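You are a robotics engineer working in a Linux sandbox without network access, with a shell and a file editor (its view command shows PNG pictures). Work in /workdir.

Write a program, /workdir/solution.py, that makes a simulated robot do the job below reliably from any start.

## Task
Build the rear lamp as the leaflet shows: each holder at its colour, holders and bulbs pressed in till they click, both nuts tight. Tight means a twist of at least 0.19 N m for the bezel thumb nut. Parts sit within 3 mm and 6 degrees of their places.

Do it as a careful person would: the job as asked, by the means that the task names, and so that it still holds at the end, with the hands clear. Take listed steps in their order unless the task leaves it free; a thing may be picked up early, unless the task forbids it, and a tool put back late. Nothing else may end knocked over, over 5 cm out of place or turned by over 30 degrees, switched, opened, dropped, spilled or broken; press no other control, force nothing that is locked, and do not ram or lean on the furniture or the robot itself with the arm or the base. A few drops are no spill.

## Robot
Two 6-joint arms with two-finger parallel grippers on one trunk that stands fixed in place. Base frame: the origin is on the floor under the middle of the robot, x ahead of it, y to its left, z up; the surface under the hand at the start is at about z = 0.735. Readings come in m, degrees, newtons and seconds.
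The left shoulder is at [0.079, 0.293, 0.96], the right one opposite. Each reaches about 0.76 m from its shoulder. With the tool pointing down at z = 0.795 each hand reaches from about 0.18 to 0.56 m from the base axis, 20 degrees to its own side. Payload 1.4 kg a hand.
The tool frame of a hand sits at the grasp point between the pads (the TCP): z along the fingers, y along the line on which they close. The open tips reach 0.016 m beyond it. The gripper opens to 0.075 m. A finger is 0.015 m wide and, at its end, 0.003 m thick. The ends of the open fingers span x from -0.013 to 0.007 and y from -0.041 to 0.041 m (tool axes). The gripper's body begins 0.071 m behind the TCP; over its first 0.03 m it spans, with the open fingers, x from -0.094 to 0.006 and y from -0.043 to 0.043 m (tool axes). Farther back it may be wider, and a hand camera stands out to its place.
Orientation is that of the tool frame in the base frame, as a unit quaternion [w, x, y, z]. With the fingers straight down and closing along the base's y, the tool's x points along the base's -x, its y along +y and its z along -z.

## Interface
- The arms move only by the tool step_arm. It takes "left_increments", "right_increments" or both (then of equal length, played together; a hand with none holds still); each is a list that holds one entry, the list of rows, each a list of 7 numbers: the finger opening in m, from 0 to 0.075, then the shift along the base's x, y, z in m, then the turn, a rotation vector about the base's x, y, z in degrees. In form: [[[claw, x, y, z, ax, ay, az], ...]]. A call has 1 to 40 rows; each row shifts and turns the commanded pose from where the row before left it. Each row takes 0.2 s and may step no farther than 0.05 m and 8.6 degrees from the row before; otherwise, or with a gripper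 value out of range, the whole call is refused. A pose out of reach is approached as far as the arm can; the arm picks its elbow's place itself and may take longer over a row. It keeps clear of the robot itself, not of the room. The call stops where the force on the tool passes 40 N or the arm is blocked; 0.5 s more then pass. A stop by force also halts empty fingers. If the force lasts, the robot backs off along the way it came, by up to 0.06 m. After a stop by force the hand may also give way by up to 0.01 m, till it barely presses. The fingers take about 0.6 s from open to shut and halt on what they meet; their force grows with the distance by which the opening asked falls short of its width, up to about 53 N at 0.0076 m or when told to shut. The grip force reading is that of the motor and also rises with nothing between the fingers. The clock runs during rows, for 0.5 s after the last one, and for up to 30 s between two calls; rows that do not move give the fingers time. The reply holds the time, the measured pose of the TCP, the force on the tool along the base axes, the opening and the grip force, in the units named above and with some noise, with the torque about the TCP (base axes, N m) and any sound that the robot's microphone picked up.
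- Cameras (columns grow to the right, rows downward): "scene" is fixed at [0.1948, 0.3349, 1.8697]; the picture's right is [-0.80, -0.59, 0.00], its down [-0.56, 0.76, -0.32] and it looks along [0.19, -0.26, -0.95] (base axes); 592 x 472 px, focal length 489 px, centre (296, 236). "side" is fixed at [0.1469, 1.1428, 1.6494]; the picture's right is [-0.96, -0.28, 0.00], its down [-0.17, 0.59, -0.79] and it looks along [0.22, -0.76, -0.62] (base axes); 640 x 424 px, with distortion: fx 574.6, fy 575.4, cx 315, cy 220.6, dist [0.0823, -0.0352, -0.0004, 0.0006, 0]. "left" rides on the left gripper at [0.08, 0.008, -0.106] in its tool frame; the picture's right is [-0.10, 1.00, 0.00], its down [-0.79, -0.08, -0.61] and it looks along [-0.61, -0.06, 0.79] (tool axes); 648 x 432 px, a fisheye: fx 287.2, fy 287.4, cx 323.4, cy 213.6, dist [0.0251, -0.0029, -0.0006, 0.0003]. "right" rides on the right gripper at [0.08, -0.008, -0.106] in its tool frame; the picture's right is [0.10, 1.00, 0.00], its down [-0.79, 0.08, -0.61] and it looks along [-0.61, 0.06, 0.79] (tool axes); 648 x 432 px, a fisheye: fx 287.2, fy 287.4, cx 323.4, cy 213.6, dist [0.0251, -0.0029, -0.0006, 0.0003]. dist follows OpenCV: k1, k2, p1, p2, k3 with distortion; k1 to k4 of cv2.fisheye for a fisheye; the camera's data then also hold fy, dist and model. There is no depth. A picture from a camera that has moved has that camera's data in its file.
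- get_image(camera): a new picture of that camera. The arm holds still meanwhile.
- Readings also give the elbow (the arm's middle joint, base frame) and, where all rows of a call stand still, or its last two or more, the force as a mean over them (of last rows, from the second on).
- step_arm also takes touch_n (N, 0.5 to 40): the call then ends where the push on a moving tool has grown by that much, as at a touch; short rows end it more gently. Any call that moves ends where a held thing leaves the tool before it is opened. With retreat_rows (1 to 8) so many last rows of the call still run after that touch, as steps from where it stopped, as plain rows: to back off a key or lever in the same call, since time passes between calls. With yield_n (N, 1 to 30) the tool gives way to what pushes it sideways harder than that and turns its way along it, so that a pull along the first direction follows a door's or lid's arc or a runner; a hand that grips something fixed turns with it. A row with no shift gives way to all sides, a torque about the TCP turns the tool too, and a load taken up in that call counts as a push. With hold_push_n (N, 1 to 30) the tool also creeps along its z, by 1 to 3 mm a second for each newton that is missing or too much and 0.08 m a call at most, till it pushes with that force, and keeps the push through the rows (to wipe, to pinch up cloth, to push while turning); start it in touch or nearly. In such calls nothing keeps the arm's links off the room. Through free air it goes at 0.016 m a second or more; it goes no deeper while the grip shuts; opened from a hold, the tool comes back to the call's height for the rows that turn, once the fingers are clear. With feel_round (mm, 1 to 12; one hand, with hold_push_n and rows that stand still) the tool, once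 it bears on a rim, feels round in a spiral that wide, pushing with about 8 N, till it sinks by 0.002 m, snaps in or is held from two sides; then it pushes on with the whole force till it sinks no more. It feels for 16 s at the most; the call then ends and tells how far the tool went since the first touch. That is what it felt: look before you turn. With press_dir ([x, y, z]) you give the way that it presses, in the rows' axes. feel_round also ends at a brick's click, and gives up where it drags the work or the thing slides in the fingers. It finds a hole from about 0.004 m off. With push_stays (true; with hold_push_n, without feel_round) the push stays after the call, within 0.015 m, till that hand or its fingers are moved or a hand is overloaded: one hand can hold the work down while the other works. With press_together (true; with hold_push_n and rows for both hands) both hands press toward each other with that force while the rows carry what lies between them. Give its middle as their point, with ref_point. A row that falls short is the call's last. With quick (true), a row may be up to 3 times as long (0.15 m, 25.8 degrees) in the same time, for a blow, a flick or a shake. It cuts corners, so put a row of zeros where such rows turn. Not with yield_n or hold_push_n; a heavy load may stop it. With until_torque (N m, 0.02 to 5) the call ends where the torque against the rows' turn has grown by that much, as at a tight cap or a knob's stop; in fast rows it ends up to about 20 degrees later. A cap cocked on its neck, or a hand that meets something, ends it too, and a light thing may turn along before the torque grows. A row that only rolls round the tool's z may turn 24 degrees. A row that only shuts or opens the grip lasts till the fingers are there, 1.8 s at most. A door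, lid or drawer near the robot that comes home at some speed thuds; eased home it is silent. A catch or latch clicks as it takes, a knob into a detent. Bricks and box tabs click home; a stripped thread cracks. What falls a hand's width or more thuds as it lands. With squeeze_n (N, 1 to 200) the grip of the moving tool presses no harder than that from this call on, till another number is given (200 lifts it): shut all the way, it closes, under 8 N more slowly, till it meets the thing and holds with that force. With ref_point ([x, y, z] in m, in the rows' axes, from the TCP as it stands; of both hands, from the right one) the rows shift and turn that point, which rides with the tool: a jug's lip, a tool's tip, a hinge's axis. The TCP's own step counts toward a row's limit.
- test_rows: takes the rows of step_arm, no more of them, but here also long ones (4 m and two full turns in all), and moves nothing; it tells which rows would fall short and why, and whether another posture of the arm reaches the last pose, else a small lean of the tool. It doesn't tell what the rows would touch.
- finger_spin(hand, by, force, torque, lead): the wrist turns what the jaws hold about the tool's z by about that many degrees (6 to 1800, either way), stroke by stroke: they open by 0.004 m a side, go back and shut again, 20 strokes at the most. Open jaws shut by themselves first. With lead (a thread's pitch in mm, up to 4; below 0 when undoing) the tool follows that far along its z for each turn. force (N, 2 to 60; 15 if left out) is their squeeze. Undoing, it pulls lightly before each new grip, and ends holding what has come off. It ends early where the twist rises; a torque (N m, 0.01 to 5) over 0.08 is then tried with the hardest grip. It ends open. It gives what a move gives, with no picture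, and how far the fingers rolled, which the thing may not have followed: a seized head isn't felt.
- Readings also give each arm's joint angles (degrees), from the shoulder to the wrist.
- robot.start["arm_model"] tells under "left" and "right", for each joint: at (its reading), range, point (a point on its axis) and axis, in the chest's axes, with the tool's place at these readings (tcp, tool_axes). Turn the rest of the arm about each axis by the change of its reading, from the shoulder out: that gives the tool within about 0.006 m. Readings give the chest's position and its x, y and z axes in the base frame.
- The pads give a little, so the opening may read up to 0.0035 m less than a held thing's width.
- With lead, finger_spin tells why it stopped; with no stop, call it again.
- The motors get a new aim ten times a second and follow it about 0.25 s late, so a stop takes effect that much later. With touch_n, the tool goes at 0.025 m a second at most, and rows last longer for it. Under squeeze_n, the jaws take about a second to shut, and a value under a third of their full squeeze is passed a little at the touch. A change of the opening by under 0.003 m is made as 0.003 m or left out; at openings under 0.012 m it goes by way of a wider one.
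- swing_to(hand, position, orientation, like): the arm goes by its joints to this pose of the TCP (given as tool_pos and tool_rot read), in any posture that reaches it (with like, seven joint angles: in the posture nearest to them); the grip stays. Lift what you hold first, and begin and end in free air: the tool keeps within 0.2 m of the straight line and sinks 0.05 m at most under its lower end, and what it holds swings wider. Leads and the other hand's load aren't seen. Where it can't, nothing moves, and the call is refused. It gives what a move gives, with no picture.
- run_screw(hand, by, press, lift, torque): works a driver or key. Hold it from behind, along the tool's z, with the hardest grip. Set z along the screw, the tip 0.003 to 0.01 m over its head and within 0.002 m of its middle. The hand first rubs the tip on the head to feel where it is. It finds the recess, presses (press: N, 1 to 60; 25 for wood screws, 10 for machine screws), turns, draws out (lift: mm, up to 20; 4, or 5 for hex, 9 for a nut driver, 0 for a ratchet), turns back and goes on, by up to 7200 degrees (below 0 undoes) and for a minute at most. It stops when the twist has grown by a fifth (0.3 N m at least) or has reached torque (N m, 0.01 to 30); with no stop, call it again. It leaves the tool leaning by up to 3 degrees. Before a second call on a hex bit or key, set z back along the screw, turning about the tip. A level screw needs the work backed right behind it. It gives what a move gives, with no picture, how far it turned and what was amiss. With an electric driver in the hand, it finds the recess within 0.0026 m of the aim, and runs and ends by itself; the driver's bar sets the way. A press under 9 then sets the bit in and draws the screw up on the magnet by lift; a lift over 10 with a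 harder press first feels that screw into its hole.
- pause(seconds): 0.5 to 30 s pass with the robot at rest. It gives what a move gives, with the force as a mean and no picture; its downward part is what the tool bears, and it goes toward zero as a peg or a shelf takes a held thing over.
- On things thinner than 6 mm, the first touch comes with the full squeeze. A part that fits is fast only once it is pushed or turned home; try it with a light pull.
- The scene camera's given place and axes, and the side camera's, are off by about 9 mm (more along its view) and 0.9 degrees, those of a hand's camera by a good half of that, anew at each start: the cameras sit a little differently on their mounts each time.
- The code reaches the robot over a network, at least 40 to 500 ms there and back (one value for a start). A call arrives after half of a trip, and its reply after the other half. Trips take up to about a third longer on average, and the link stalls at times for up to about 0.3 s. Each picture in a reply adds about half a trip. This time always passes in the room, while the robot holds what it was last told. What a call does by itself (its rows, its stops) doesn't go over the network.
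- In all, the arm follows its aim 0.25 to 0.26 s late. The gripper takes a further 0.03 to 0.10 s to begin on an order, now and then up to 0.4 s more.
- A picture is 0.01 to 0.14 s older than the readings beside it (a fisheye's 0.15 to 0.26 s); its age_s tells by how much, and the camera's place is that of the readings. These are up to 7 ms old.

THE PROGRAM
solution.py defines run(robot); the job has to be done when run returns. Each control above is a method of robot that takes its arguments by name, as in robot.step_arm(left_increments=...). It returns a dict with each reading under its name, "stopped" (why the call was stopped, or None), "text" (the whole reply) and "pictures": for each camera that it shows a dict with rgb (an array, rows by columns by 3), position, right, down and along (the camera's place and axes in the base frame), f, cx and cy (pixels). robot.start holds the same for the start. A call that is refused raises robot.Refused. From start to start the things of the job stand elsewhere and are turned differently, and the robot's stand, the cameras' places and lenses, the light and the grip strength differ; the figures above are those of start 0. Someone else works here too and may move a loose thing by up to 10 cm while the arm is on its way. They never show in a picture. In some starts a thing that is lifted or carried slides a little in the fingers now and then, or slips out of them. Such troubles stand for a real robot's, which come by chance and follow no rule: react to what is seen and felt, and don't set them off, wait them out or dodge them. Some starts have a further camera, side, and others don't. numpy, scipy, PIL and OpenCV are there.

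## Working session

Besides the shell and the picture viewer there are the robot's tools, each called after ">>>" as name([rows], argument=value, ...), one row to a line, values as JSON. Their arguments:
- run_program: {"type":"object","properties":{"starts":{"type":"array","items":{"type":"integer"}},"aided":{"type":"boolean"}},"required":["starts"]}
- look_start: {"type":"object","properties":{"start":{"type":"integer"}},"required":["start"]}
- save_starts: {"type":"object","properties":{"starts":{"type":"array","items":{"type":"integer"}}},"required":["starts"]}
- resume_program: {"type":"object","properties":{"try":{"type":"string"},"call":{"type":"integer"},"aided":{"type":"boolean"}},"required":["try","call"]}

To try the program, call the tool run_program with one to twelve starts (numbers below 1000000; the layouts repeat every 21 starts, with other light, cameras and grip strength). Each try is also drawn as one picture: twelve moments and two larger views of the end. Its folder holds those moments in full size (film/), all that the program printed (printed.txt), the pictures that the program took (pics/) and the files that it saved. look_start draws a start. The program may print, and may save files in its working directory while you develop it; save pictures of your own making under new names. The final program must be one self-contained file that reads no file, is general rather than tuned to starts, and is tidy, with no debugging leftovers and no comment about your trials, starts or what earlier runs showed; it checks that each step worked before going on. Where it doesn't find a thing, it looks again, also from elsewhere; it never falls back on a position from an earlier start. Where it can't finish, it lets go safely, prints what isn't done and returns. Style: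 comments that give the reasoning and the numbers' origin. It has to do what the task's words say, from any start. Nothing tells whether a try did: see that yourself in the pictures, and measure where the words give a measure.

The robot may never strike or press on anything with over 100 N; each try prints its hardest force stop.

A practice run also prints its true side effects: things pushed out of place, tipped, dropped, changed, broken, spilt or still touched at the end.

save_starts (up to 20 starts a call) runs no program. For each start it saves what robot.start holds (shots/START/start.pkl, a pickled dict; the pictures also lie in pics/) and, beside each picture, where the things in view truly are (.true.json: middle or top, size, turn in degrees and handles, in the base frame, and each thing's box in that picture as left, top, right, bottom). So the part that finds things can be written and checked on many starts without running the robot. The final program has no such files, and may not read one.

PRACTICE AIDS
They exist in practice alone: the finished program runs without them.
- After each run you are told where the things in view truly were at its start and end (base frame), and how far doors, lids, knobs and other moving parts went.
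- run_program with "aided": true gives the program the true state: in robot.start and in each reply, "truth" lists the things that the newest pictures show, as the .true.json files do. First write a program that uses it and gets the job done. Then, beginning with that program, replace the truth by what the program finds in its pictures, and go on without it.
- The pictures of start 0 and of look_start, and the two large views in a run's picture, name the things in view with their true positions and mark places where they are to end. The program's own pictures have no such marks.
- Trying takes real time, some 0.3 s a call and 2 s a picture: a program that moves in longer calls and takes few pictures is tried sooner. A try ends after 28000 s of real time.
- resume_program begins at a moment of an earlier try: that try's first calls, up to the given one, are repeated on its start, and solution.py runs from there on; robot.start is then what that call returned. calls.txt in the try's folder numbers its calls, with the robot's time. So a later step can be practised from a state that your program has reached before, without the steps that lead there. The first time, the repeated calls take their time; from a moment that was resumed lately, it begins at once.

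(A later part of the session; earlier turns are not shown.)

View /workdir/tmp/m.png

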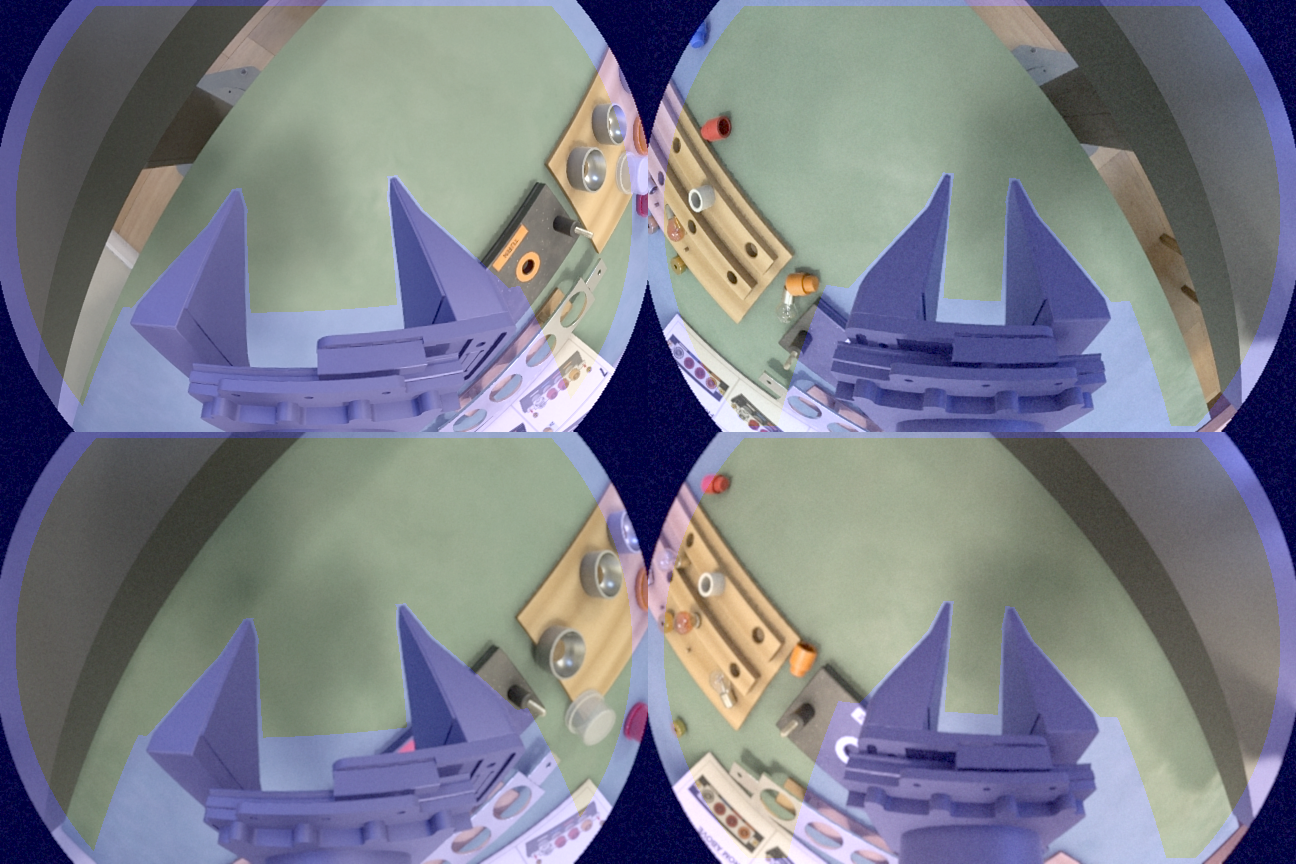

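```bash
cd /workdir; ls; ls dev src runs tmp | head -120; cat src/p1_arm.py
```

```text
dev
pics
runs
shots
solution.py
src
start0
tmp
dev:
S.py
__pycache__
ba0.py
ba1.py
ba2.py
build.py
cam.py
edge.py
f0.py
f1.py
k0.py
k1.py
kin.py
mos.py
rob0.py
t1.py
vw.py

runs:
002_start20
004_start0
005_start0
005_start13
006_start13

src:
p1_arm.py
p2_view.py

tmp:
a.png
b.png
ba1_005_start0.pkl
ba1_005_start13.pkl
ba1_006_start13.pkl
ba_005_start0.pkl
ba_005_start13.pkl
ba_006_start13.pkl
m.png
m0.png
m1.png
m2.png
m3.png
import cv2
import numpy as np
import scipy.sparse
import scipy.sparse.linalg
from scipy import ndimage
from scipy.spatial.transform import Rotation

MM = 0.001
DEG = np.pi / 180
EX, EY, EZ = np.eye(3)
TABLE = 0.735                       # height of the work top (task sheet)
HANDS = ("left", "right")
SIDE = {"left": 1.0, "right": -1.0}


class Trouble(Exception):
    """A step did not work; the caller looks again and retries, or gives up."""


# ----------------------------------------------------------------------------------------------
# Geometry
# ----------------------------------------------------------------------------------------------

def unit(v):
    v = np.asarray(v, float)
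    return v / (np.linalg.norm(v, axis=-1, keepdims=True) + 1e-12)


def turn(axis, angle):
    """Rotation matrices about the x (0), y (1) or z (2) axis, for an array of angles."""
    angle = np.asarray(angle, float)
    R = np.zeros(angle.shape + (3, 3))
    i, j = (axis + 1) % 3, (axis + 2) % 3
    R[..., axis, axis] = 1
    R[..., i, i] = R[..., j, j] = np.cos(angle)
    R[..., j, i] = np.sin(angle)
    R[..., i, j] = -np.sin(angle)
    return R


def expm(v):
    return Rotation.from_rotvec(v).as_matrix()


def logm(R):
    return Rotation.from_matrix(R).as_rotvec()


def swing(a, b):
    """The shortest rotation that takes direction a to direction b."""
    axis = np.cross(a, b)
    if np.linalg.norm(axis) < 1e-9:
        axis = np.cross(a, EX if abs(a[0]) < 0.9 else EY)
    return expm(unit(axis) * angle_between(a, b))


def angle_between(a, b):
    return np.arctan2(np.linalg.norm(np.cross(a, b), axis=-1), np.sum(np.multiply(a, b), -1))


def wrap(angle):
    return (angle + np.pi) % (2 * np.pi) - np.pi


class Pose:
    """A rigid frame, or an array of them: origin p and axes as the columns of R."""

    def __init__(self, p=(0, 0, 0), R=np.eye(3)):
        self.p, self.R = np.array(p, float), np.array(R, float)

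    def __matmul__(self, other):
        return Pose(self.p + (self.R @ other.p[..., None])[..., 0], self.R @ other.R)

    def __getitem__(self, index):
        return Pose(self.p[index], self.R[index])

    def inv(self):
        Rt = np.swapaxes(self.R, -1, -2)
        return Pose(-(Rt @ self.p[..., None])[..., 0], Rt)

    def out(self, points):
        """Points of this frame, in the outer frame."""
        points = np.asarray(points, float) @ np.swapaxes(self.R, -1, -2)
        return points + (self.p if self.p.ndim == 1 else self.p[:, None])

    def into(self, points):
        return (np.asarray(points, float) - self.p) @ self.R

    def shifted(self, shift):
        return Pose(self.p + shift, self.R)

    def nudged(self, step):
        """Shifted by step[:3] and turned about its origin by step[3:], in outer axes."""
        return Pose(self.p + step[:3], expm(step[3:]) @ self.R)

    def minus(self, other):
        return np.r_[self.p - other.p, logm(self.R @ other.R.T)]

    @property
    def axis(self):
        return self.R[..., 2]

    @property
    def yaw(self):
        return np.arctan2(self.R[..., 1, 0], self.R[..., 0, 0])


def flat(x, y, z, yaw=0.0):
    return Pose([x, y, z], turn(2, yaw))


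def grid(*axes):
    """Every combination of the given values, one to a row."""
    return np.stack(np.meshgrid(*axes, indexing="ij"), -1).reshape(-1, len(axes))


def span(half, step):
    n = int(round(half / step))
    return np.arange(-n, n + 1) * step


# ----------------------------------------------------------------------------------------------
# Arm: link lengths and ranges are those of robot.start["arm_model"], turned back to a square
# posture. Both arms use the same signs here: yaw, three pitches, side swing, roll.
# ----------------------------------------------------------------------------------------------

SHOULDER_OUT, UPPER, FORE, FORE_SET, WRIST, HAND, CRANK = 0.02, 0.264, 0.245, 0.06, 0.074, 0.1663, 0.044
FORE_LENGTH, FORE_BEND = np.hypot(FORE, FORE_SET), np.arctan2(FORE_SET, FORE)
JOINT_LOW = np.array([-148, -88, 22, -88, -88, -118]) * DEG    # elbow: stay 8 degrees off straight
JOINT_HIGH = np.array([148, 118, 175, 88, 88, 118]) * DEG
DOWN = np.diag([-1.0, 1.0, -1.0])


def lean(heading, tilt):
    """Tool axes with a level closing line. The camera faces `heading`; a positive tilt swings
    the fingers that way and the camera down."""
    return turn(2, heading) @ turn(1, -np.asarray(tilt, float)) @ DOWN


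class Arm:
    """Kinematics of one arm, and the map between what its motors read and where it truly is."""

    # Unknowns of the calibration: six joint zeros, shift and tilt of the shoulder, and the sag
    # of joints 2 to 5 (rad per N m of gravity torque).
    ERROR_MEAN = np.r_[np.zeros(11), np.array([0.08, 0.08, 0.45, 0.45]) * DEG]
    ERROR_SD = np.r_[np.array([1, 1, 1, 3, 3, 2]) * DEG, [8 * MM] * 3, [0.7 * DEG] * 2,
                     np.array([0.08, 0.08, 0.3, 0.3]) * DEG]
    PLAY = np.array([0, 0, 0, 0.12, 0.12, 0]) * DEG     # gear play, taken up by the hand's weight
    WIND_UP = 0.25          # a link trails its motor by this share of the motor's own lag

    def __init__(self, hand):
        self.hand = hand
        self.base = np.array([0.06, 0.3 * SIDE[hand], 0.96])
        self.error = self.ERROR_MEAN.copy()

    def chain(self, q):
        """Tool pose, and a point and the direction of each joint axis."""
        q = np.asarray(q, float)
        R1 = turn(2, q[..., 0])
        R2 = R1 @ turn(1, q[..., 1])
        R3 = R2 @ turn(1, q[..., 2] - np.pi / 2)
        R4 = R3 @ turn(1, q[..., 3] - np.pi / 2)
        R5 = R4 @ turn(0, q[..., 4])
        R = R5 @ turn(2, q[..., 5]) @ DOWN
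        shoulder = self.base + R1[..., 0] * SHOULDER_OUT
        elbow = shoulder + R2[..., 2] * UPPER
        wrist = elbow + R3[..., 0] * FORE + R3[..., 2] * FORE_SET
        cross = wrist - R4[..., 2] * WRIST
        tcp = cross + R[..., 0] * CRANK + R[..., 2] * HAND
        points = np.stack([self.base + 0 * tcp, shoulder, elbow, wrist, cross, cross], -2)
        axes = np.stack([R1[..., 2], R1[..., 1], R1[..., 1], R1[..., 1], R4[..., 0], R5[..., 2]], -2)
        return Pose(tcp, R), points, axes

    def forward(self, q):
        return self.chain(q)[0]

    def inverse(self, pose):
        """Joint angles for a tool pose. The last two axes cross in the arm's upright plane,
        which gives the first joint; the rest is a plane two-link problem."""
        w = pose.p - pose.R[..., 0] * CRANK - pose.R[..., 2] * HAND - self.base
        yaw = np.arctan2(w[..., 1], w[..., 0])
        M = turn(2, -yaw) @ pose.R @ DOWN
        pitch = np.arctan2(M[..., 0, 2], M[..., 2, 2])
        r = np.hypot(w[..., 0], w[..., 1]) - SHOULDER_OUT + WRIST * np.sin(pitch)
        z = w[..., 2] + WRIST * np.cos(pitch)
        bend = np.arccos(np.clip((r * r + z * z - UPPER ** 2 - FORE_LENGTH ** 2) / (2 * UPPER * FORE_LENGTH), -1, 1))
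        lift = np.arctan2(r, z) - np.arctan2(FORE_LENGTH * np.sin(bend), UPPER + FORE_LENGTH * np.cos(bend))
        elbow = bend + FORE_BEND
        return np.stack([yaw, lift, elbow, pitch + np.pi - lift - elbow,
                         -np.arcsin(np.clip(M[..., 1, 2], -1, 1)), np.arctan2(M[..., 1, 0], M[..., 1, 1])], -1)

    def gravity(self, q):
        """Rough gravity torques (N m); only their shape matters, the calibration scales them."""
        tool, points, axes = self.chain(q)
        middles = [(points[..., j, :] + points[..., j + 1, :]) / 2 for j in (1, 2, 3)]
        middles += [points[..., 4, :] + tool.axis * 0.02, points[..., 4, :] + tool.axis * 0.09 + tool.R[..., 0] * 0.01]
        torque = np.zeros(np.shape(q))
        for link, (middle, kg) in enumerate(zip(middles, (1.2, 0.9, 0.45, 0.4, 0.55)), 1):
            moment = np.cross(middle[..., None, :] - points, -9.81 * kg * EZ)
            torque[..., :link + 1] += np.sum(moment * axes, -1)[..., :link + 1]
        return torque

    def bend(self, q, error):
        torque = self.gravity(q)
        return error[:6] + np.r_[0, error[11:15], 0] * torque + self.PLAY * np.tanh(torque / 0.05)

    def stand(self, error):
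        R = expm(np.r_[error[9:11], 0])
        return Pose(self.base + error[6:9] - R @ self.base, R)

    def true_pose(self, q, lag=0.0, error=None):
        """Where the tool is when the motors read q and are `lag` short of their aim."""
        error = self.error if error is None else error
        return self.stand(error) @ self.forward(q + self.bend(q, error) - self.WIND_UP * lag)

    def joints_for(self, pose):
        """The motor readings at which the tool truly is at this pose."""
        q = self.inverse(self.stand(self.error).inv() @ pose)
        return q - self.bend(q - self.error[:6], self.error)

    def room(self, pose):
        """Angle left to the nearest joint limit at this pose; negative when out of reach."""
        q = self.joints_for(pose)
        straight = q[..., 2] + self.error[2] < JOINT_LOW[2]
        return np.where(straight, -1.0, np.minimum(q - JOINT_LOW, JOINT_HIGH - q).min(-1))

    def bearing(self, point):
        return np.arctan2(point[..., 1] - self.base[1], point[..., 0] - self.base[0])

    def distance(self, point):
        return np.linalg.norm((point - self.base)[..., :2], axis=-1)
```

```bash
cd /workdir; cat src/p2_view.py; cat dev/rob0.py; cat dev/build.py; cat dev/vw.py; cat solution.py
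```

```text
# ----------------------------------------------------------------------------------------------
# Hand-camera pictures
# ----------------------------------------------------------------------------------------------

# Corners of a finger in the tool frame, y counted from its pad, measured from hand-camera
# pictures at several openings: tip inside, tip outside, knee, shoulder, heel of the tip, and a
# point far up the sloping back edge.
FINGER = np.array([[6.02, 0, 15.3], [6.66, 2.63, 15.5], [6.67, 7.49, -11.8], [6.65, 24.77, -53.2],
                   [-6.74, -0.26, 13.7], [-54.55, 2.43, -41.2]]) * MM
FINGER_EDGES = ((0, 1, 2), (1, 2, 8), (2, 3, 12), (0, 4, 3), (4, 5, 16))     # from, to, samples
# The camera's place on the tool as the robot reckons it (from its own readings).
RECKONED_MOUNT = {"left": Pose([0.07946, 0.00917, -0.10595], expm([-0.4970, -0.5474, 1.6011])),
                  "right": Pose([0.07939, -0.00734, -0.10680], expm([-0.5340, -0.4838, 1.4151]))}


def sample(image, uv, how=cv2.INTER_LINEAR):
    """Image values at an array of pixel positions."""
    shape, n = uv.shape[:-1], uv[..., 0].size
    rows = -(-max(n, 1) // 1024)                  # cv2.remap takes only so many rows and columns
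    where = np.zeros((rows * 1024, 2), np.float32)
    where[:n] = uv.reshape(-1, 2)
    values = cv2.remap(image, where.reshape(rows, 1024, 2), None, how, borderMode=cv2.BORDER_REPLICATE)
    return values.reshape(rows * 1024, -1)[:n].reshape(shape + image.shape[2:])


class View:
    """One fisheye picture with the poses of its camera and of the tool that carries it."""

    def __init__(self, picture, arm, mount, opening, aim):
        self.arm, self.mount, self.opening = arm, mount, opening
        self.rgb = picture["rgb"]
        self.focal = np.array([picture["f"], picture.get("fy", picture["f"])])
        self.centre = np.array([picture["cx"], picture["cy"]])
        self.dist = np.array(picture["dist"], float)
        u, _, vt = np.linalg.svd(np.array([picture["right"], picture["down"], picture["along"]], float).T)
        self.q = arm.inverse(Pose(picture["position"], u @ vt) @ RECKONED_MOUNT[arm.hand].inv())
        self.lag = aim - self.q
        self.cache = {}
        self.put(arm.true_pose(self.q, self.lag))

    def put(self, tool):
        self.tool, self.camera = tool, tool @ self.mount

    def pixel(self, local):
        """Pixels of points given in the camera's own frame (OpenCV's fisheye model)."""
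        r = np.hypot(local[..., 0], local[..., 1]) + 1e-12
        angle = np.arctan2(r, local[..., 2])
        bent = angle * (1 + angle ** 2 * np.polyval(self.dist[::-1], angle ** 2))
        return local[..., :2] * (bent / r)[..., None] * self.focal + self.centre

    def project(self, points):
        return self.pixel(self.camera.into(points))

    def ray(self, uv):
        d = (uv - self.centre) / self.focal
        angle = bent = np.linalg.norm(d, axis=-1) + 1e-12
        for _ in range(5):
            angle = bent / (1 + angle ** 2 * np.polyval(self.dist[::-1], angle ** 2))
        return np.concatenate([d * (np.sin(angle) / bent)[..., None], np.cos(angle)[..., None]], -1) @ self.camera.R.T

    def on_level(self, uv, z):
        d = self.ray(uv)
        return self.camera.p + d * ((z - self.camera.p[2]) / np.minimum(d[..., 2], -1e-3))[..., None]

    def in_picture(self, points, border=6):
        uv = self.project(points)
        size = np.array(self.rgb.shape[1::-1])
        disc = np.linalg.norm(uv - self.centre, axis=-1) < 0.485 * size[0] - border      # the lens's round image
        return disc & np.all((uv > border) & (uv < size - 1 - border), -1)

    def behind_hand(self, points, margin=1.5 * MM):
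        """Whether the sight line passes the gripper's front face or a finger's inner face."""
        eye = self.mount.p
        d = self.tool.into(points) - eye
        half = self.opening / 2
        with np.errstate(divide="ignore", invalid="ignore"):
            t = (FINGER[1, 0] - eye[0]) / d[..., 0]
            y, z = np.abs(eye[1] + t * d[..., 1]) - half, eye[2] + t * d[..., 2]
            thick = np.interp(-z, [-FINGER[1, 2], -FINGER[2, 2], -FINGER[3, 2], 0.062], [*FINGER[1:4, 1], 0.029])
            finger = (y > -margin) & (y < thick + margin) & (z < FINGER[1, 2] + margin)
            body = (z < -0.057 + margin) & (y + half < np.maximum(0.05, half + 0.032))
            hidden = (t > 0) & (t < 1) & (finger | body)
            t = (np.sign(d[..., 1]) * max(half - margin / 2, 0) - eye[1]) / d[..., 1]
            x, z = eye[0] + t * d[..., 0], eye[2] + t * d[..., 2]
            back = np.interp(-z, [-FINGER[4, 2], 0.08], [FINGER[4, 0], -0.088])
            hidden |= (t > 0) & (t < 1) & (x < FINGER[1, 0]) & (x > back - margin) & (z < FINGER[1, 2] + margin)
        return hidden

    def sees(self, points, margin=1.5 * MM):
        return self.in_picture(points) & ~self.behind_hand(points, margin)

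    @property
    def smooth(self):
        if "smooth" not in self.cache:
            self.cache["smooth"] = cv2.GaussianBlur(self.rgb.astype(np.float32) / 255, (0, 0), 0.7)
        return self.cache["smooth"]

    def across(self, points, tangents):
        """Pixels of edge points, and the unit normals of those edges in the picture."""
        uv = self.project(points)
        t = unit(self.project(points + 1e-4 * unit(tangents)) - uv)
        return uv, np.stack([t[:, 1], -t[:, 0]], -1)

    def find_edges(self, uv, normal, reach):
        """Offset (pixels, along the normal) and contrast of the best edge near each point."""
        s = span(reach + 1.5, 0.5)
        side = np.stack([-normal[:, 1], normal[:, 0]], -1)[:, None]
        line = uv[:, None] + s[:, None] * normal[:, None]
        colour = sample(self.smooth, np.stack([line - 1.2 * side, line, line + 1.2 * side]), cv2.INTER_CUBIC).mean(0)
        slope = np.linalg.norm(colour[:, 4:] - colour[:, :-4], axis=-1) / 2
        contrast = slope / (0.15 + colour[:, 2:-2].max(-1))         # the same in sun and shade
        s = s[2:-2]
        peak = (slope[:, 1:-1] >= slope[:, :-2]) & (slope[:, 1:-1] > slope[:, 2:])
        merit = peak * np.sqrt(contrast[:, 1:-1]) * np.exp(-0.5 * (s[1:-1] / (0.6 * reach)) ** 2)
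        k, rows = merit.argmax(1) + 1, np.arange(len(uv))
        a, b, c = slope[rows, k - 1], slope[rows, k], slope[rows, k + 1]
        offset = s[k] + np.clip(0.25 * (a - c) / np.minimum(a - 2 * b + c, -1e-9), -0.5, 0.5)
        return offset, contrast[rows, k] * (merit.max(1) > 0)

    def edge_maps(self):
        """For 8 edge directions, how clearly each pixel lies near such an edge (0 to 1)."""
        if "edges" not in self.cache:
            image = cv2.GaussianBlur(self.smooth, (0, 0), 0.8)
            scale = 8 * (0.15 + image.max(-1, keepdims=True))
            gx, gy = cv2.Sobel(image, -1, 1, 0) / scale, cv2.Sobel(image, -1, 0, 1) / scale
            xx, xy, yy = (cv2.GaussianBlur((a * b).sum(-1), (0, 0), 0.8) for a, b in ((gx, gx), (gx, gy), (gy, gy)))
            maps = []
            for angle in np.arange(8) * np.pi / 8:
                along = (xx - yy) * np.float32(np.cos(2 * angle)) + 2 * xy * np.float32(np.sin(2 * angle))
                clear = np.maximum(along, 0) ** 2 / ((xx + yy + 1e-9) * (xx + yy + 0.03 ** 2))
                maps.append(cv2.GaussianBlur(clear, (0, 0), 0.7))
            self.cache["edges"] = (np.stack(maps) * 255).astype(np.uint8)
        return self.cache["edges"]

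    def edge_support(self, uv, normal):
        maps = self.edge_maps()
        way = np.round(np.arctan2(normal[..., 1], normal[..., 0]) * 8 / np.pi).astype(int) % 8
        col = np.clip(uv[..., 0] + 0.5, 0, maps.shape[2] - 1).astype(int)
        row = np.clip(uv[..., 1] + 0.5, 0, maps.shape[1] - 1).astype(int)
        return maps[way, row, col] / np.float32(255)


def finger_outline(opening):
    """Points and tangents of both fingers' outline in the tool frame."""
    points, tangents = [], []
    for a, b, n in FINGER_EDGES[:5 if opening > 0.035 else 3]:      # nearly shut, the back edges are hidden
        points.append(np.linspace(FINGER[a], FINGER[b], n + 2)[1:-1] + EY * opening / 2)
        tangents.append(np.tile(FINGER[b] - FINGER[a], (n, 1)))
    points, tangents, mirror = np.concatenate(points), np.concatenate(tangents), [1, -1, 1]
    return np.r_[points, points * mirror], np.r_[tangents, tangents * mirror]


def edge_weight(offset, contrast, reach):
    """Faint edges and edges far from the model count less; a clear one is good to 0.4 px."""
    return np.clip(contrast / 0.05, 0, 1) ** 2 / (1 + (offset / (0.25 * reach)) ** 2) ** 2 / 0.4 ** 2


def pose_jacobian(view, points, uv, normal, origin):
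    """How edge points move along their normals (pixels) as their body shifts and turns."""
    J = np.stack([np.sum((view.project(points + 1e-6 * e) - uv) * normal, -1) / 1e-6 for e in np.eye(3)], -1)
    return np.c_[J, np.cross(points - origin, J)]


def calibrate_mount(views):
    """The camera's true place on the tool, from the fingers' outline at several openings.
    The task sheet puts it about 5 mm and half a degree off the reckoned one."""
    reckoned = RECKONED_MOUNT[views[0].arm.hand]
    shifts = grid(span(0.018, 0.001), span(0.018, 0.001), span(0.024, 0.002)) @ reckoned.R.T
    support = np.zeros(len(shifts))
    for view in views:
        view.mount = reckoned
        view.put(Pose())
        points, tangents = (a[::2] for a in finger_outline(view.opening))
        support += view.edge_support(view.project(points - shifts[:, None]), view.across(points, tangents)[1]).mean(1)
    hand = Pose(-shifts[support.argmax()])             # moving the hand is the same as moving the camera back
    centre = Pose(reckoned.p)
    prior = np.r_[[6 * MM] * 3, [0.4 * DEG] * 3] ** -2.0
    for reach in (4, 4, 3, 2, 2, 2):
        H, b, found = np.diag(prior), -prior * (hand @ centre).minus(centre), []
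        for view in views:
            points, tangents = finger_outline(view.opening)
            points = hand.out(points)
            uv, normal = view.across(points, tangents)
            offset, contrast = view.find_edges(uv, normal, reach)
            J, w = pose_jacobian(view, points, uv, normal, hand.out(centre.p)), edge_weight(offset, contrast, reach)
            H, b = H + J.T @ (J * w[:, None]), b + J.T @ (w * offset)
            found.append((np.abs(offset) < 0.7) & (contrast > 0.03))
        hand = (hand @ centre).nudged(np.linalg.solve(H, b)) @ centre.inv()
    return hand.inv() @ reckoned, np.concatenate(found).mean()


import pickle,numpy as np,time
from kin import *
np.set_printoptions(precision=4,suppress=True,linewidth=200)
class Rig:
    def __init__(s,robot):
        s.r=robot;s.last=robot.start;s.log=[]
        s.cmd={h:s.pose(h) for h in SIDE};s.claw={h:0.075 for h in SIDE}
    def pose(s,h): return np.array(s.last[h+'_tool_pos']),quat_R(s.last[h+'_tool_rot'])
    def rows(s,h,poses,claw=None):
        if claw is not None: s.claw[h]=claw
        out=[];p0,R0=s.cmd[h]
        for p,R in poses:
            out.append([s.claw[h],*(p-p0),*np.degrees(logm(R@R0.T))]);p0,R0=p,R
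        s.cmd[h]=(p0,R0)
        return [[float(x) for x in r] for r in out]
    def send(s,h,rows,**k):
        for i in range(0,len(rows),40):
            s.last=s.r.step_arm(**{h+'_increments':[rows[i:i+40]]},**k)
            if s.last['stopped']: print('STOP',s.last['stopped']);break
        return s.last
    def go(s,h,p,R,claw=None,still=2,speed=1.0):
        a0=ik(h,*s.cmd[h])[0];a1,m=ik(h,p,R)
        if m<0: print('unreachable',h,p);return False
        n=1
        while True:
            u=np.linspace(0,1,n+1)
            P,Rs=fk(h,a0+(a1-a0)*u[:,None])
            if np.linalg.norm(np.diff(P,axis=0),axis=1).max()<0.03*speed and np.linalg.norm(logm(Rs[1:]@np.swapaxes(Rs[:-1],1,2)),axis=1).max()<np.radians(8): break
            n+=1
        poses=list(zip(P[1:],Rs[1:]));poses+=[poses[-1]]*still
        s.send(h,s.rows(h,poses,claw));return True
    def line(s,h,p,R=None,n=1,still=0,claw=None,**k):
        p0,R0=s.cmd[h];R=R0 if R is None else R;w=logm(R@R0.T)
        poses=[(p0+(np.array(p)-p0)*u,expm(w*u)@R0) for u in np.arange(1,n+1)/n];poses+=[poses[-1]]*still
        return s.send(h,s.rows(h,poses,claw),**k)
    def err(s,h):
        p,R=s.pose(h);a=ik(h,*s.cmd[h])[0]
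        return 'dp %s dq %s F %s'%(np.round((p-s.cmd[h][0])*1000,1),np.round(np.degrees(joints(h,s.last[h+'_joint angles'])-a),2),s.last[h+'_force'])
    def snap(s,cam,tag=''):
        pic=s.r.get_image(camera=cam)['pictures'][cam]
        s.log.append(dict(cam=cam,tag=tag,pic=pic,read={k:v for k,v in s.last.items() if k not in('pictures','text')},cmd=dict(s.cmd)))
        return pic
    def save(s,name='log.pkl'): pickle.dump(s.log,open(name,'wb'))
def radial(h,p): return np.arctan2(p[1]-SIDE[h]*BASE_Y,p[0]-BASE_X)
import glob,sys
def source(): return ''.join(open(f).read() for f in sorted(glob.glob('/workdir/src/p*.py')))
if __name__=='__main__':
    open('/workdir/dev/S.py','w').write(source())
    if len(sys.argv)>1: open('/workdir/solution.py','w').write(source().rstrip()+'\n')
import numpy as np,cv2,pickle
from PIL import Image,ImageDraw
def grid(ims,cols,path='/workdir/tmp/m.png',labels=None,scale=1.0):
    ims=[np.clip(i,0,255).astype(np.uint8) for i in ims]
    ims=[np.dstack([i]*3) if i.ndim==2 else i for i in ims]
    if scale!=1: ims=[cv2.resize(i,None,fx=scale,fy=scale,interpolation=cv2.INTER_CUBIC if scale>1 else cv2.INTER_AREA) for i in ims]
    h=max(i.shape[0] for i in ims);w=max(i.shape[1] for i in ims)
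    W=Image.new('RGB',(w*cols,h*((len(ims)+cols-1)//cols)));D=ImageDraw.Draw(W)
    for k,i in enumerate(ims):
        W.paste(Image.fromarray(i),((k%cols)*w,(k//cols)*h))
        if labels is not None: D.text(((k%cols)*w+3,(k//cols)*h+2),str(labels[k]),fill=(255,255,0))
    W.save(path)
import sys; sys.path.insert(0,'/workdir/dev')
from rob0 import *
def run(robot):
    g=Rig(robot);rng=np.random.default_rng(2);out=open('out.txt','w')
    things=robot.start['truth']
    park={h:np.array([0.27,SIDE[h]*0.47,0.97]) for h in SIDE}
    for h in SIDE: g.go(h,park[h],lean(radial(h,park[h]),0))
    pts=[(t['name'],np.array(t['centre'])) for t in things]
    H=[t for t in things if 'housing' in t['name']][0];c=np.array(H['centre'])
    pts+=[('stud',c+[0,0.15,0]),('stud',c+[0,-0.15,0]),('sock',c+[0,0.07,0]),('sock',c+[0,-0.07,0]),('nut',np.array([0.6,-0.36,0.75])),('nut',np.array([0.6,-0.28,0.75]))]
    for h in SIDE:
        s=SIDE[h]
        for name,c in pts:
            if c[1]*s<(0.08*s) : continue
            for daz,t in [(0,25),(0.9,10),(-0.9,10)]:
                az=radial(h,c)+daz
                for back in [-0.02,0,0.02,0.04,0.06]:
                    p=np.array([c[0]-back*np.cos(az),c[1]-back*np.sin(az),0.835]);R=lean(az,np.radians(t))
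                    if ik(h,p,R)[1]>0.15:
                        g.go(h,p,R);g.snap(h,'cal');g.log[-1]['what']=(name,c);break
        p=np.array([0.3,s*0.1,0.82]);R=lean(radial(h,p),0)
        def aim(a): return fk(h,a)
        for k in range(6):
            g.go(h,p+rng.normal(0,0.03,3)*[1,1,0.3]+[0,0,0.03],R,still=0);g.go(h,p,R,still=0);print(h,'go',g.err(h),file=out)
            if k<2:
                for i in range(3): g.line(h,p,still=1);print('   still',g.err(h),file=out)
                a=ik(h,p,R)[0]
                for i in range(12):
                    a=a+np.radians(0.2)*(1 if k else -1);g.send(h,g.rows(h,[aim(a)]));print('   creep',np.degrees(ik(h,*g.pose(h))[0]-ik(h,p,R)[0]),np.degrees(a-ik(h,p,R)[0])[0],file=out)
            else:
                a=ik(h,p,R)[0];amps=[1.2,-1.0,0.8,-0.65,0.5,-0.4,0.3,-0.2,0]
                poses=[aim(a+np.radians(x)*np.array([1,1,-1,1,1,1])) for x in amps for _ in range(1+k%2)]
                g.send(h,g.rows(h,poses));print('   dither',1+k%2,g.err(h),file=out)
                g.line(h,p,still=1);print('   still',g.err(h),file=out)
        g.go(h,park[h],lean(radial(h,park[h]),0))
    g.save();out.close()
```

View /workdir/start0/pics/000_scene.png

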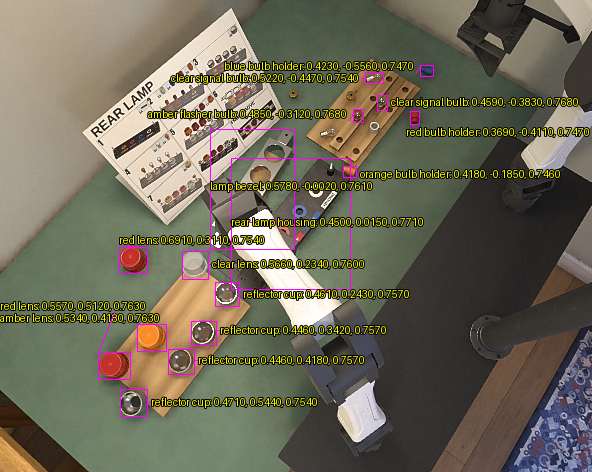

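View /workdir/start0/pics/000_side.png

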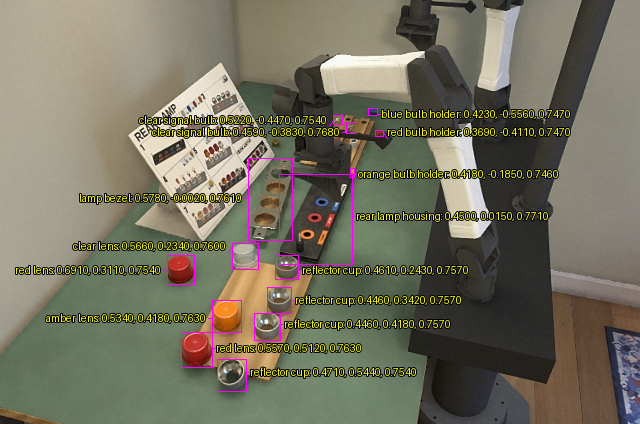

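```bash
cd /workdir; cat dev/ba0.py dev/ba1.py dev/t1.py; cat runs/005_start13/solution.py 2>/dev/null | head -60; ls runs/005_start13 runs/006_start13; python3 -c "
import json
for t in json.load(open('shots/0/pics/000_scene.true.json')) if True else []: print(t)
" | head -30
```

```text
import sys,pickle,numpy as np,cv2
from cam import *;from vw import grid
run=sys.argv[1]
L=pickle.load(open(f'../runs/{run}/log.pkl','rb'))
V=[l for l in L if l['tag'] in('cal','leaflet')]
masks={}
for h in SIDE:
    st=np.stack([l['pic']['rgb'].max(-1) for l in V if l['cam']==h]);m=np.percentile(st,80,axis=0)>95
    m=cv2.morphologyEx(m.astype(np.uint8),cv2.MORPH_OPEN,np.ones((9,9)))
    masks[h]=cv2.erode(m,np.ones((15,15)))
sift=cv2.SIFT_create(contrastThreshold=0.015,enable_precise_upscale=True)
F=[];tops=[]
for l in V:
    c=Cam(l['pic']);im,uv=top(c,0.75,0.15,0.8,-0.7,0.7,0.001)
    m=cv2.remap(masks[l['cam']],uv[...,0],uv[...,1],cv2.INTER_NEAREST)
    X,Y=np.meshgrid(np.arange(0.8,0.15,-0.001),np.arange(0.7,-0.7,-0.001),indexing='ij')
    m[np.hypot(X-c.p[0],Y-c.p[1])>1.6*(c.p[2]-0.75)]=0
    g=cv2.cvtColor(im,cv2.COLOR_RGB2GRAY)
    kp=sift.detect(g,m);seen=set();k2=[]
    for k in kp:
        if k.pt in seen or k.size>30 or k.size<2.5: continue
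        seen.add(k.pt);k.angle=0;k2.append(k)
    kp,des=sift.compute(g,k2)
    P=np.array([[0.8-k.pt[1]*0.001,0.7-k.pt[0]*0.001,0.75] for k in kp]).reshape(-1,3)
    F.append((P,c.proj(P),des,c));tops.append(im*m[...,None])
grid([tops[i] for i in (0,3,31,33)],2,scale=0.6)
par={}
def find(a):
    while par.setdefault(a,a)!=a: a=par[a]
    return a
bf=cv2.BFMatcher()
for i in range(len(F)):
    for j in range(i):
        Pi,ui,di,ci=F[i];Pj,uj,dj,cj=F[j]
        if len(Pi)<5 or len(Pj)<5: continue
        D=np.linalg.norm(Pi[:,None]-Pj[None],axis=-1)<0.06
        S=np.sqrt(np.maximum((di**2).sum(1)[:,None]+(dj**2).sum(1)[None]-2*di@dj.T,0));S[~D]=1e4
        b=S.argmin(1);ss=np.sort(S,1);ok=(ss[:,0]<0.7*ss[:,1])&(ss[:,0]<220)&(S.argmin(0)[b]==np.arange(len(b)))
        a=np.nonzero(ok)[0];b=b[a]
        if len(a)<10: continue
        H,inl=cv2.findHomography(Pi[a,:2],Pj[b,:2],cv2.RANSAC,0.005)
        if H is None or inl.sum()<9: continue
        for x,y in zip(a[inl[:,0]>0],b[inl[:,0]>0]): par[find((i,x))]=find((j,y))
T={}
for k in list(par): T.setdefault(find(k),[]).append(k)
T=[t for t in T.values() if len(t)>=3 and len({a for a,_ in t})==len(t)]
print(len(T),sum(map(len,T)),np.bincount([a for t in T for a,_ in t]))
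obs=np.array([[a,n,*F[a][1][b]] for n,t in enumerate(T) for a,b in t]);X=np.array([np.mean([F[a][0][b] for a,b in t],0) for t in T])
pickle.dump((V,obs,X),open(f'../tmp/ba_{run}.pkl','wb'))
import sys,pickle,numpy as np,cv2,scipy.sparse as sp,scipy.sparse.linalg as sl
from cam import *
np.set_printoptions(precision=2,suppress=True,linewidth=220)
run=sys.argv[1]
V,obs,X=pickle.load(open(f'../tmp/ba_{run}.pkl','rb'))
vi=obs[:,0].astype(int);pi=obs[:,1].astype(int);uv=obs[:,2:]
C0=[Cam(l['pic']) for l in V];c0=C0[0]
P=np.array([c.p for c in C0]);R=np.array([c.R for c in C0]);P0=P.copy();R0=R.copy()
col=np.array([V[a]['pic']['rgb'][int(v),int(u)] for a,(u,v) in zip(vi,uv)]).astype(float)
green=np.bincount(pi,(col[:,1]>col[:,0]*1.1)&(col[:,1]>col[:,2]*1.05))/np.bincount(pi)>0.9
print('green',green.sum())
nv,nx=len(V),len(X)
for it in range(25):
    Xc=np.einsum('ni,nij->nj',X[pi]-P[vi],R[vi]);e=c0.pix(Xc)-uv
    Jc=np.stack([(c0.pix(Xc+1e-6*np.eye(3)[k])-c0.pix(Xc))/1e-6 for k in range(3)],-1)
    JX=Jc@np.swapaxes(R[vi],1,2);Jw=np.cross(JX,(X[pi]-P[vi])[:,None])
    n=np.linalg.norm(e,axis=1);sc=max(0.5,8*0.7**it);w=1/np.sqrt(1+(n/sc)**2)/0.4
    rows=np.repeat(np.arange(2*len(e)),9)
    cols=np.concatenate([6*vi[:,None]+np.arange(6),6*nv+3*pi[:,None]+np.arange(3)],1);cols=np.repeat(cols,2,0).ravel()
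    J=sp.csr_matrix(((np.concatenate([-JX,Jw,JX],-1)*w[:,None,None]).ravel(),(rows,cols)),shape=(2*len(e),6*nv+3*nx))
    pr=np.concatenate([np.concatenate([P-P0,logm(R@np.swapaxes(R0,1,2))],1).ravel(),((X-[0,0,0.735])*[0,0,1]).ravel()])
    wz=np.where(green,1/0.001/np.sqrt(1+((X[:,2]-0.735)/max(0.001,0.02*0.7**it))**2),1/0.3)
    pw=np.concatenate([np.tile([1/0.05]*3+[1/0.3]*3,nv),np.stack([wz*0+1e-2,wz*0+1e-2,wz],1).ravel()])**2
    d=sl.spsolve((J.T@J+sp.diags(pw)).tocsc(),-(J.T@(e*w[:,None]).ravel()+pw*pr))
    dv=d[:6*nv].reshape(-1,6);P+=dv[:,:3];R=expm(dv[:,3:])@R;X+=d[6*nv:].reshape(-1,3)
print('median px',np.median(n),np.mean(n<1),'green z',np.percentile(X[green,2],[10,30,50,70,90])*1000)
cnt=np.bincount(vi,n<1,nv)
print('z hist',np.histogram(X[:,2],np.arange(0.73,0.78,0.001))[0])
for i,l in enumerate(V):
    h=l['cam'];a=joints(h,l['read'][h+'_joint angles']);pt,Rt=fk(h,a)
    if cnt[i]>40 and i%2==0: print(i,h[0],int(cnt[i]),np.degrees(a).round(0),'dp(tool)',Rt.T@(P[i]-P0[i])*1000,'dw(tool)',Rt.T@np.degrees(logm(R[i]@R0[i].T)),'dw',np.degrees(logm(R[i]@R0[i].T)))
pickle.dump((P,R,X,cnt,n),open(f'../tmp/ba1_{run}.pkl','wb'))
from S import *;from vw import pickle,grid as show
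np.set_printoptions(precision=2,suppress=True,linewidth=200)
def mkview(l,arms,mounts):
    h=l['cam'];return View(l['pic'],arms[h],mounts[h],l['read'][h+'_gripper_width'],arms[h].inverse(Pose(*l['cmd'][h])))
if __name__=='__main__':
  ims=[]
  for run in ['005_start13','005_start0']:
    L=pickle.load(open(f'../runs/{run}/log.pkl','rb'));arms={h:Arm(h) for h in HANDS}
    for h in HANDS:
        F=[mkview(l,arms,RECKONED_MOUNT) for l in L if l['tag']=='finger' and l['cam']==h]
        for ix in [(6,2,5),(0,3),(1,4)]:
            m,f=calibrate_mount([F[i] for i in ix]);d=m.minus(RECKONED_MOUNT[h]);print(run,h,d[:3]*1000,d[3:]/DEG,f,m.into([0,0,0.01])*1000)
        v=F[0 if h=='left' else 3];v.mount=m;v.put(Pose())
        uv=grid(np.arange(648),np.arange(432)).astype(float);ok=v.sees(v.camera.p+v.ray(uv)*0.4).reshape(648,432).T
        im=(255*(v.rgb/255)**.6);im[~ok,2]+=60;ims.append(im)
  show(ims,2)
import sys; sys.path.insert(0,'/workdir/dev')
from rob0 import *
def run(robot):
    g=Rig(robot);rng=np.random.default_rng(1)
    park={h:np.array([0.27,SIDE[h]*0.47,0.97]) for h in SIDE}
    for h in SIDE: g.go(h,park[h],lean(radial(h,park[h]),0));print(h,g.err(h))
    g.snap('scene','clear')
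    for h in SIDE:
        s=SIDE[h]
        p=np.array([0.27,s*0.1,0.86]);g.go(h,p,lean(radial(h,p),np.radians(-25)))
        for w in [0.075,0.06,0.045,0.03,0.015,0.0,0.075]:
            g.line(h,p,claw=w,still=4);g.snap(h,'finger');print(w,g.last[h+'_gripper_width'],g.err(h))
        k=0
        while k<30:
            p=np.array([rng.uniform(0.28,0.52),rng.uniform(-0.12,0.45)*s,rng.uniform(0.865,0.95)])
            R=lean(radial(h,p)+rng.uniform(-1.6,1.6),np.radians(rng.uniform(-35,25)))
            if ik(h,p,R)[1]<0.2: continue
            k+=1
            g.go(h,p,R);print(h,p,g.err(h));g.snap(h,'cal')
        if h=='right':
            for p,t in [((0.56,-0.05,0.88),35),((0.58,-0.1,0.93),45),((0.56,0.02,0.86),45)]:
                p=np.array(p)
                if g.go(h,p,lean(radial(h,p)*0.3,np.radians(t))): g.snap(h,'leaflet')
        g.go(h,park[h],lean(radial(h,park[h]),0))
    g.save()
runs/005_start13:
calls.txt
film
film.png
log.pkl
pics
printed.txt
solution.py

runs/006_start13:
calls.txt
film
film.png
log.pkl
out.txt
pics
printed.txt
solution.py
time_s
things
```

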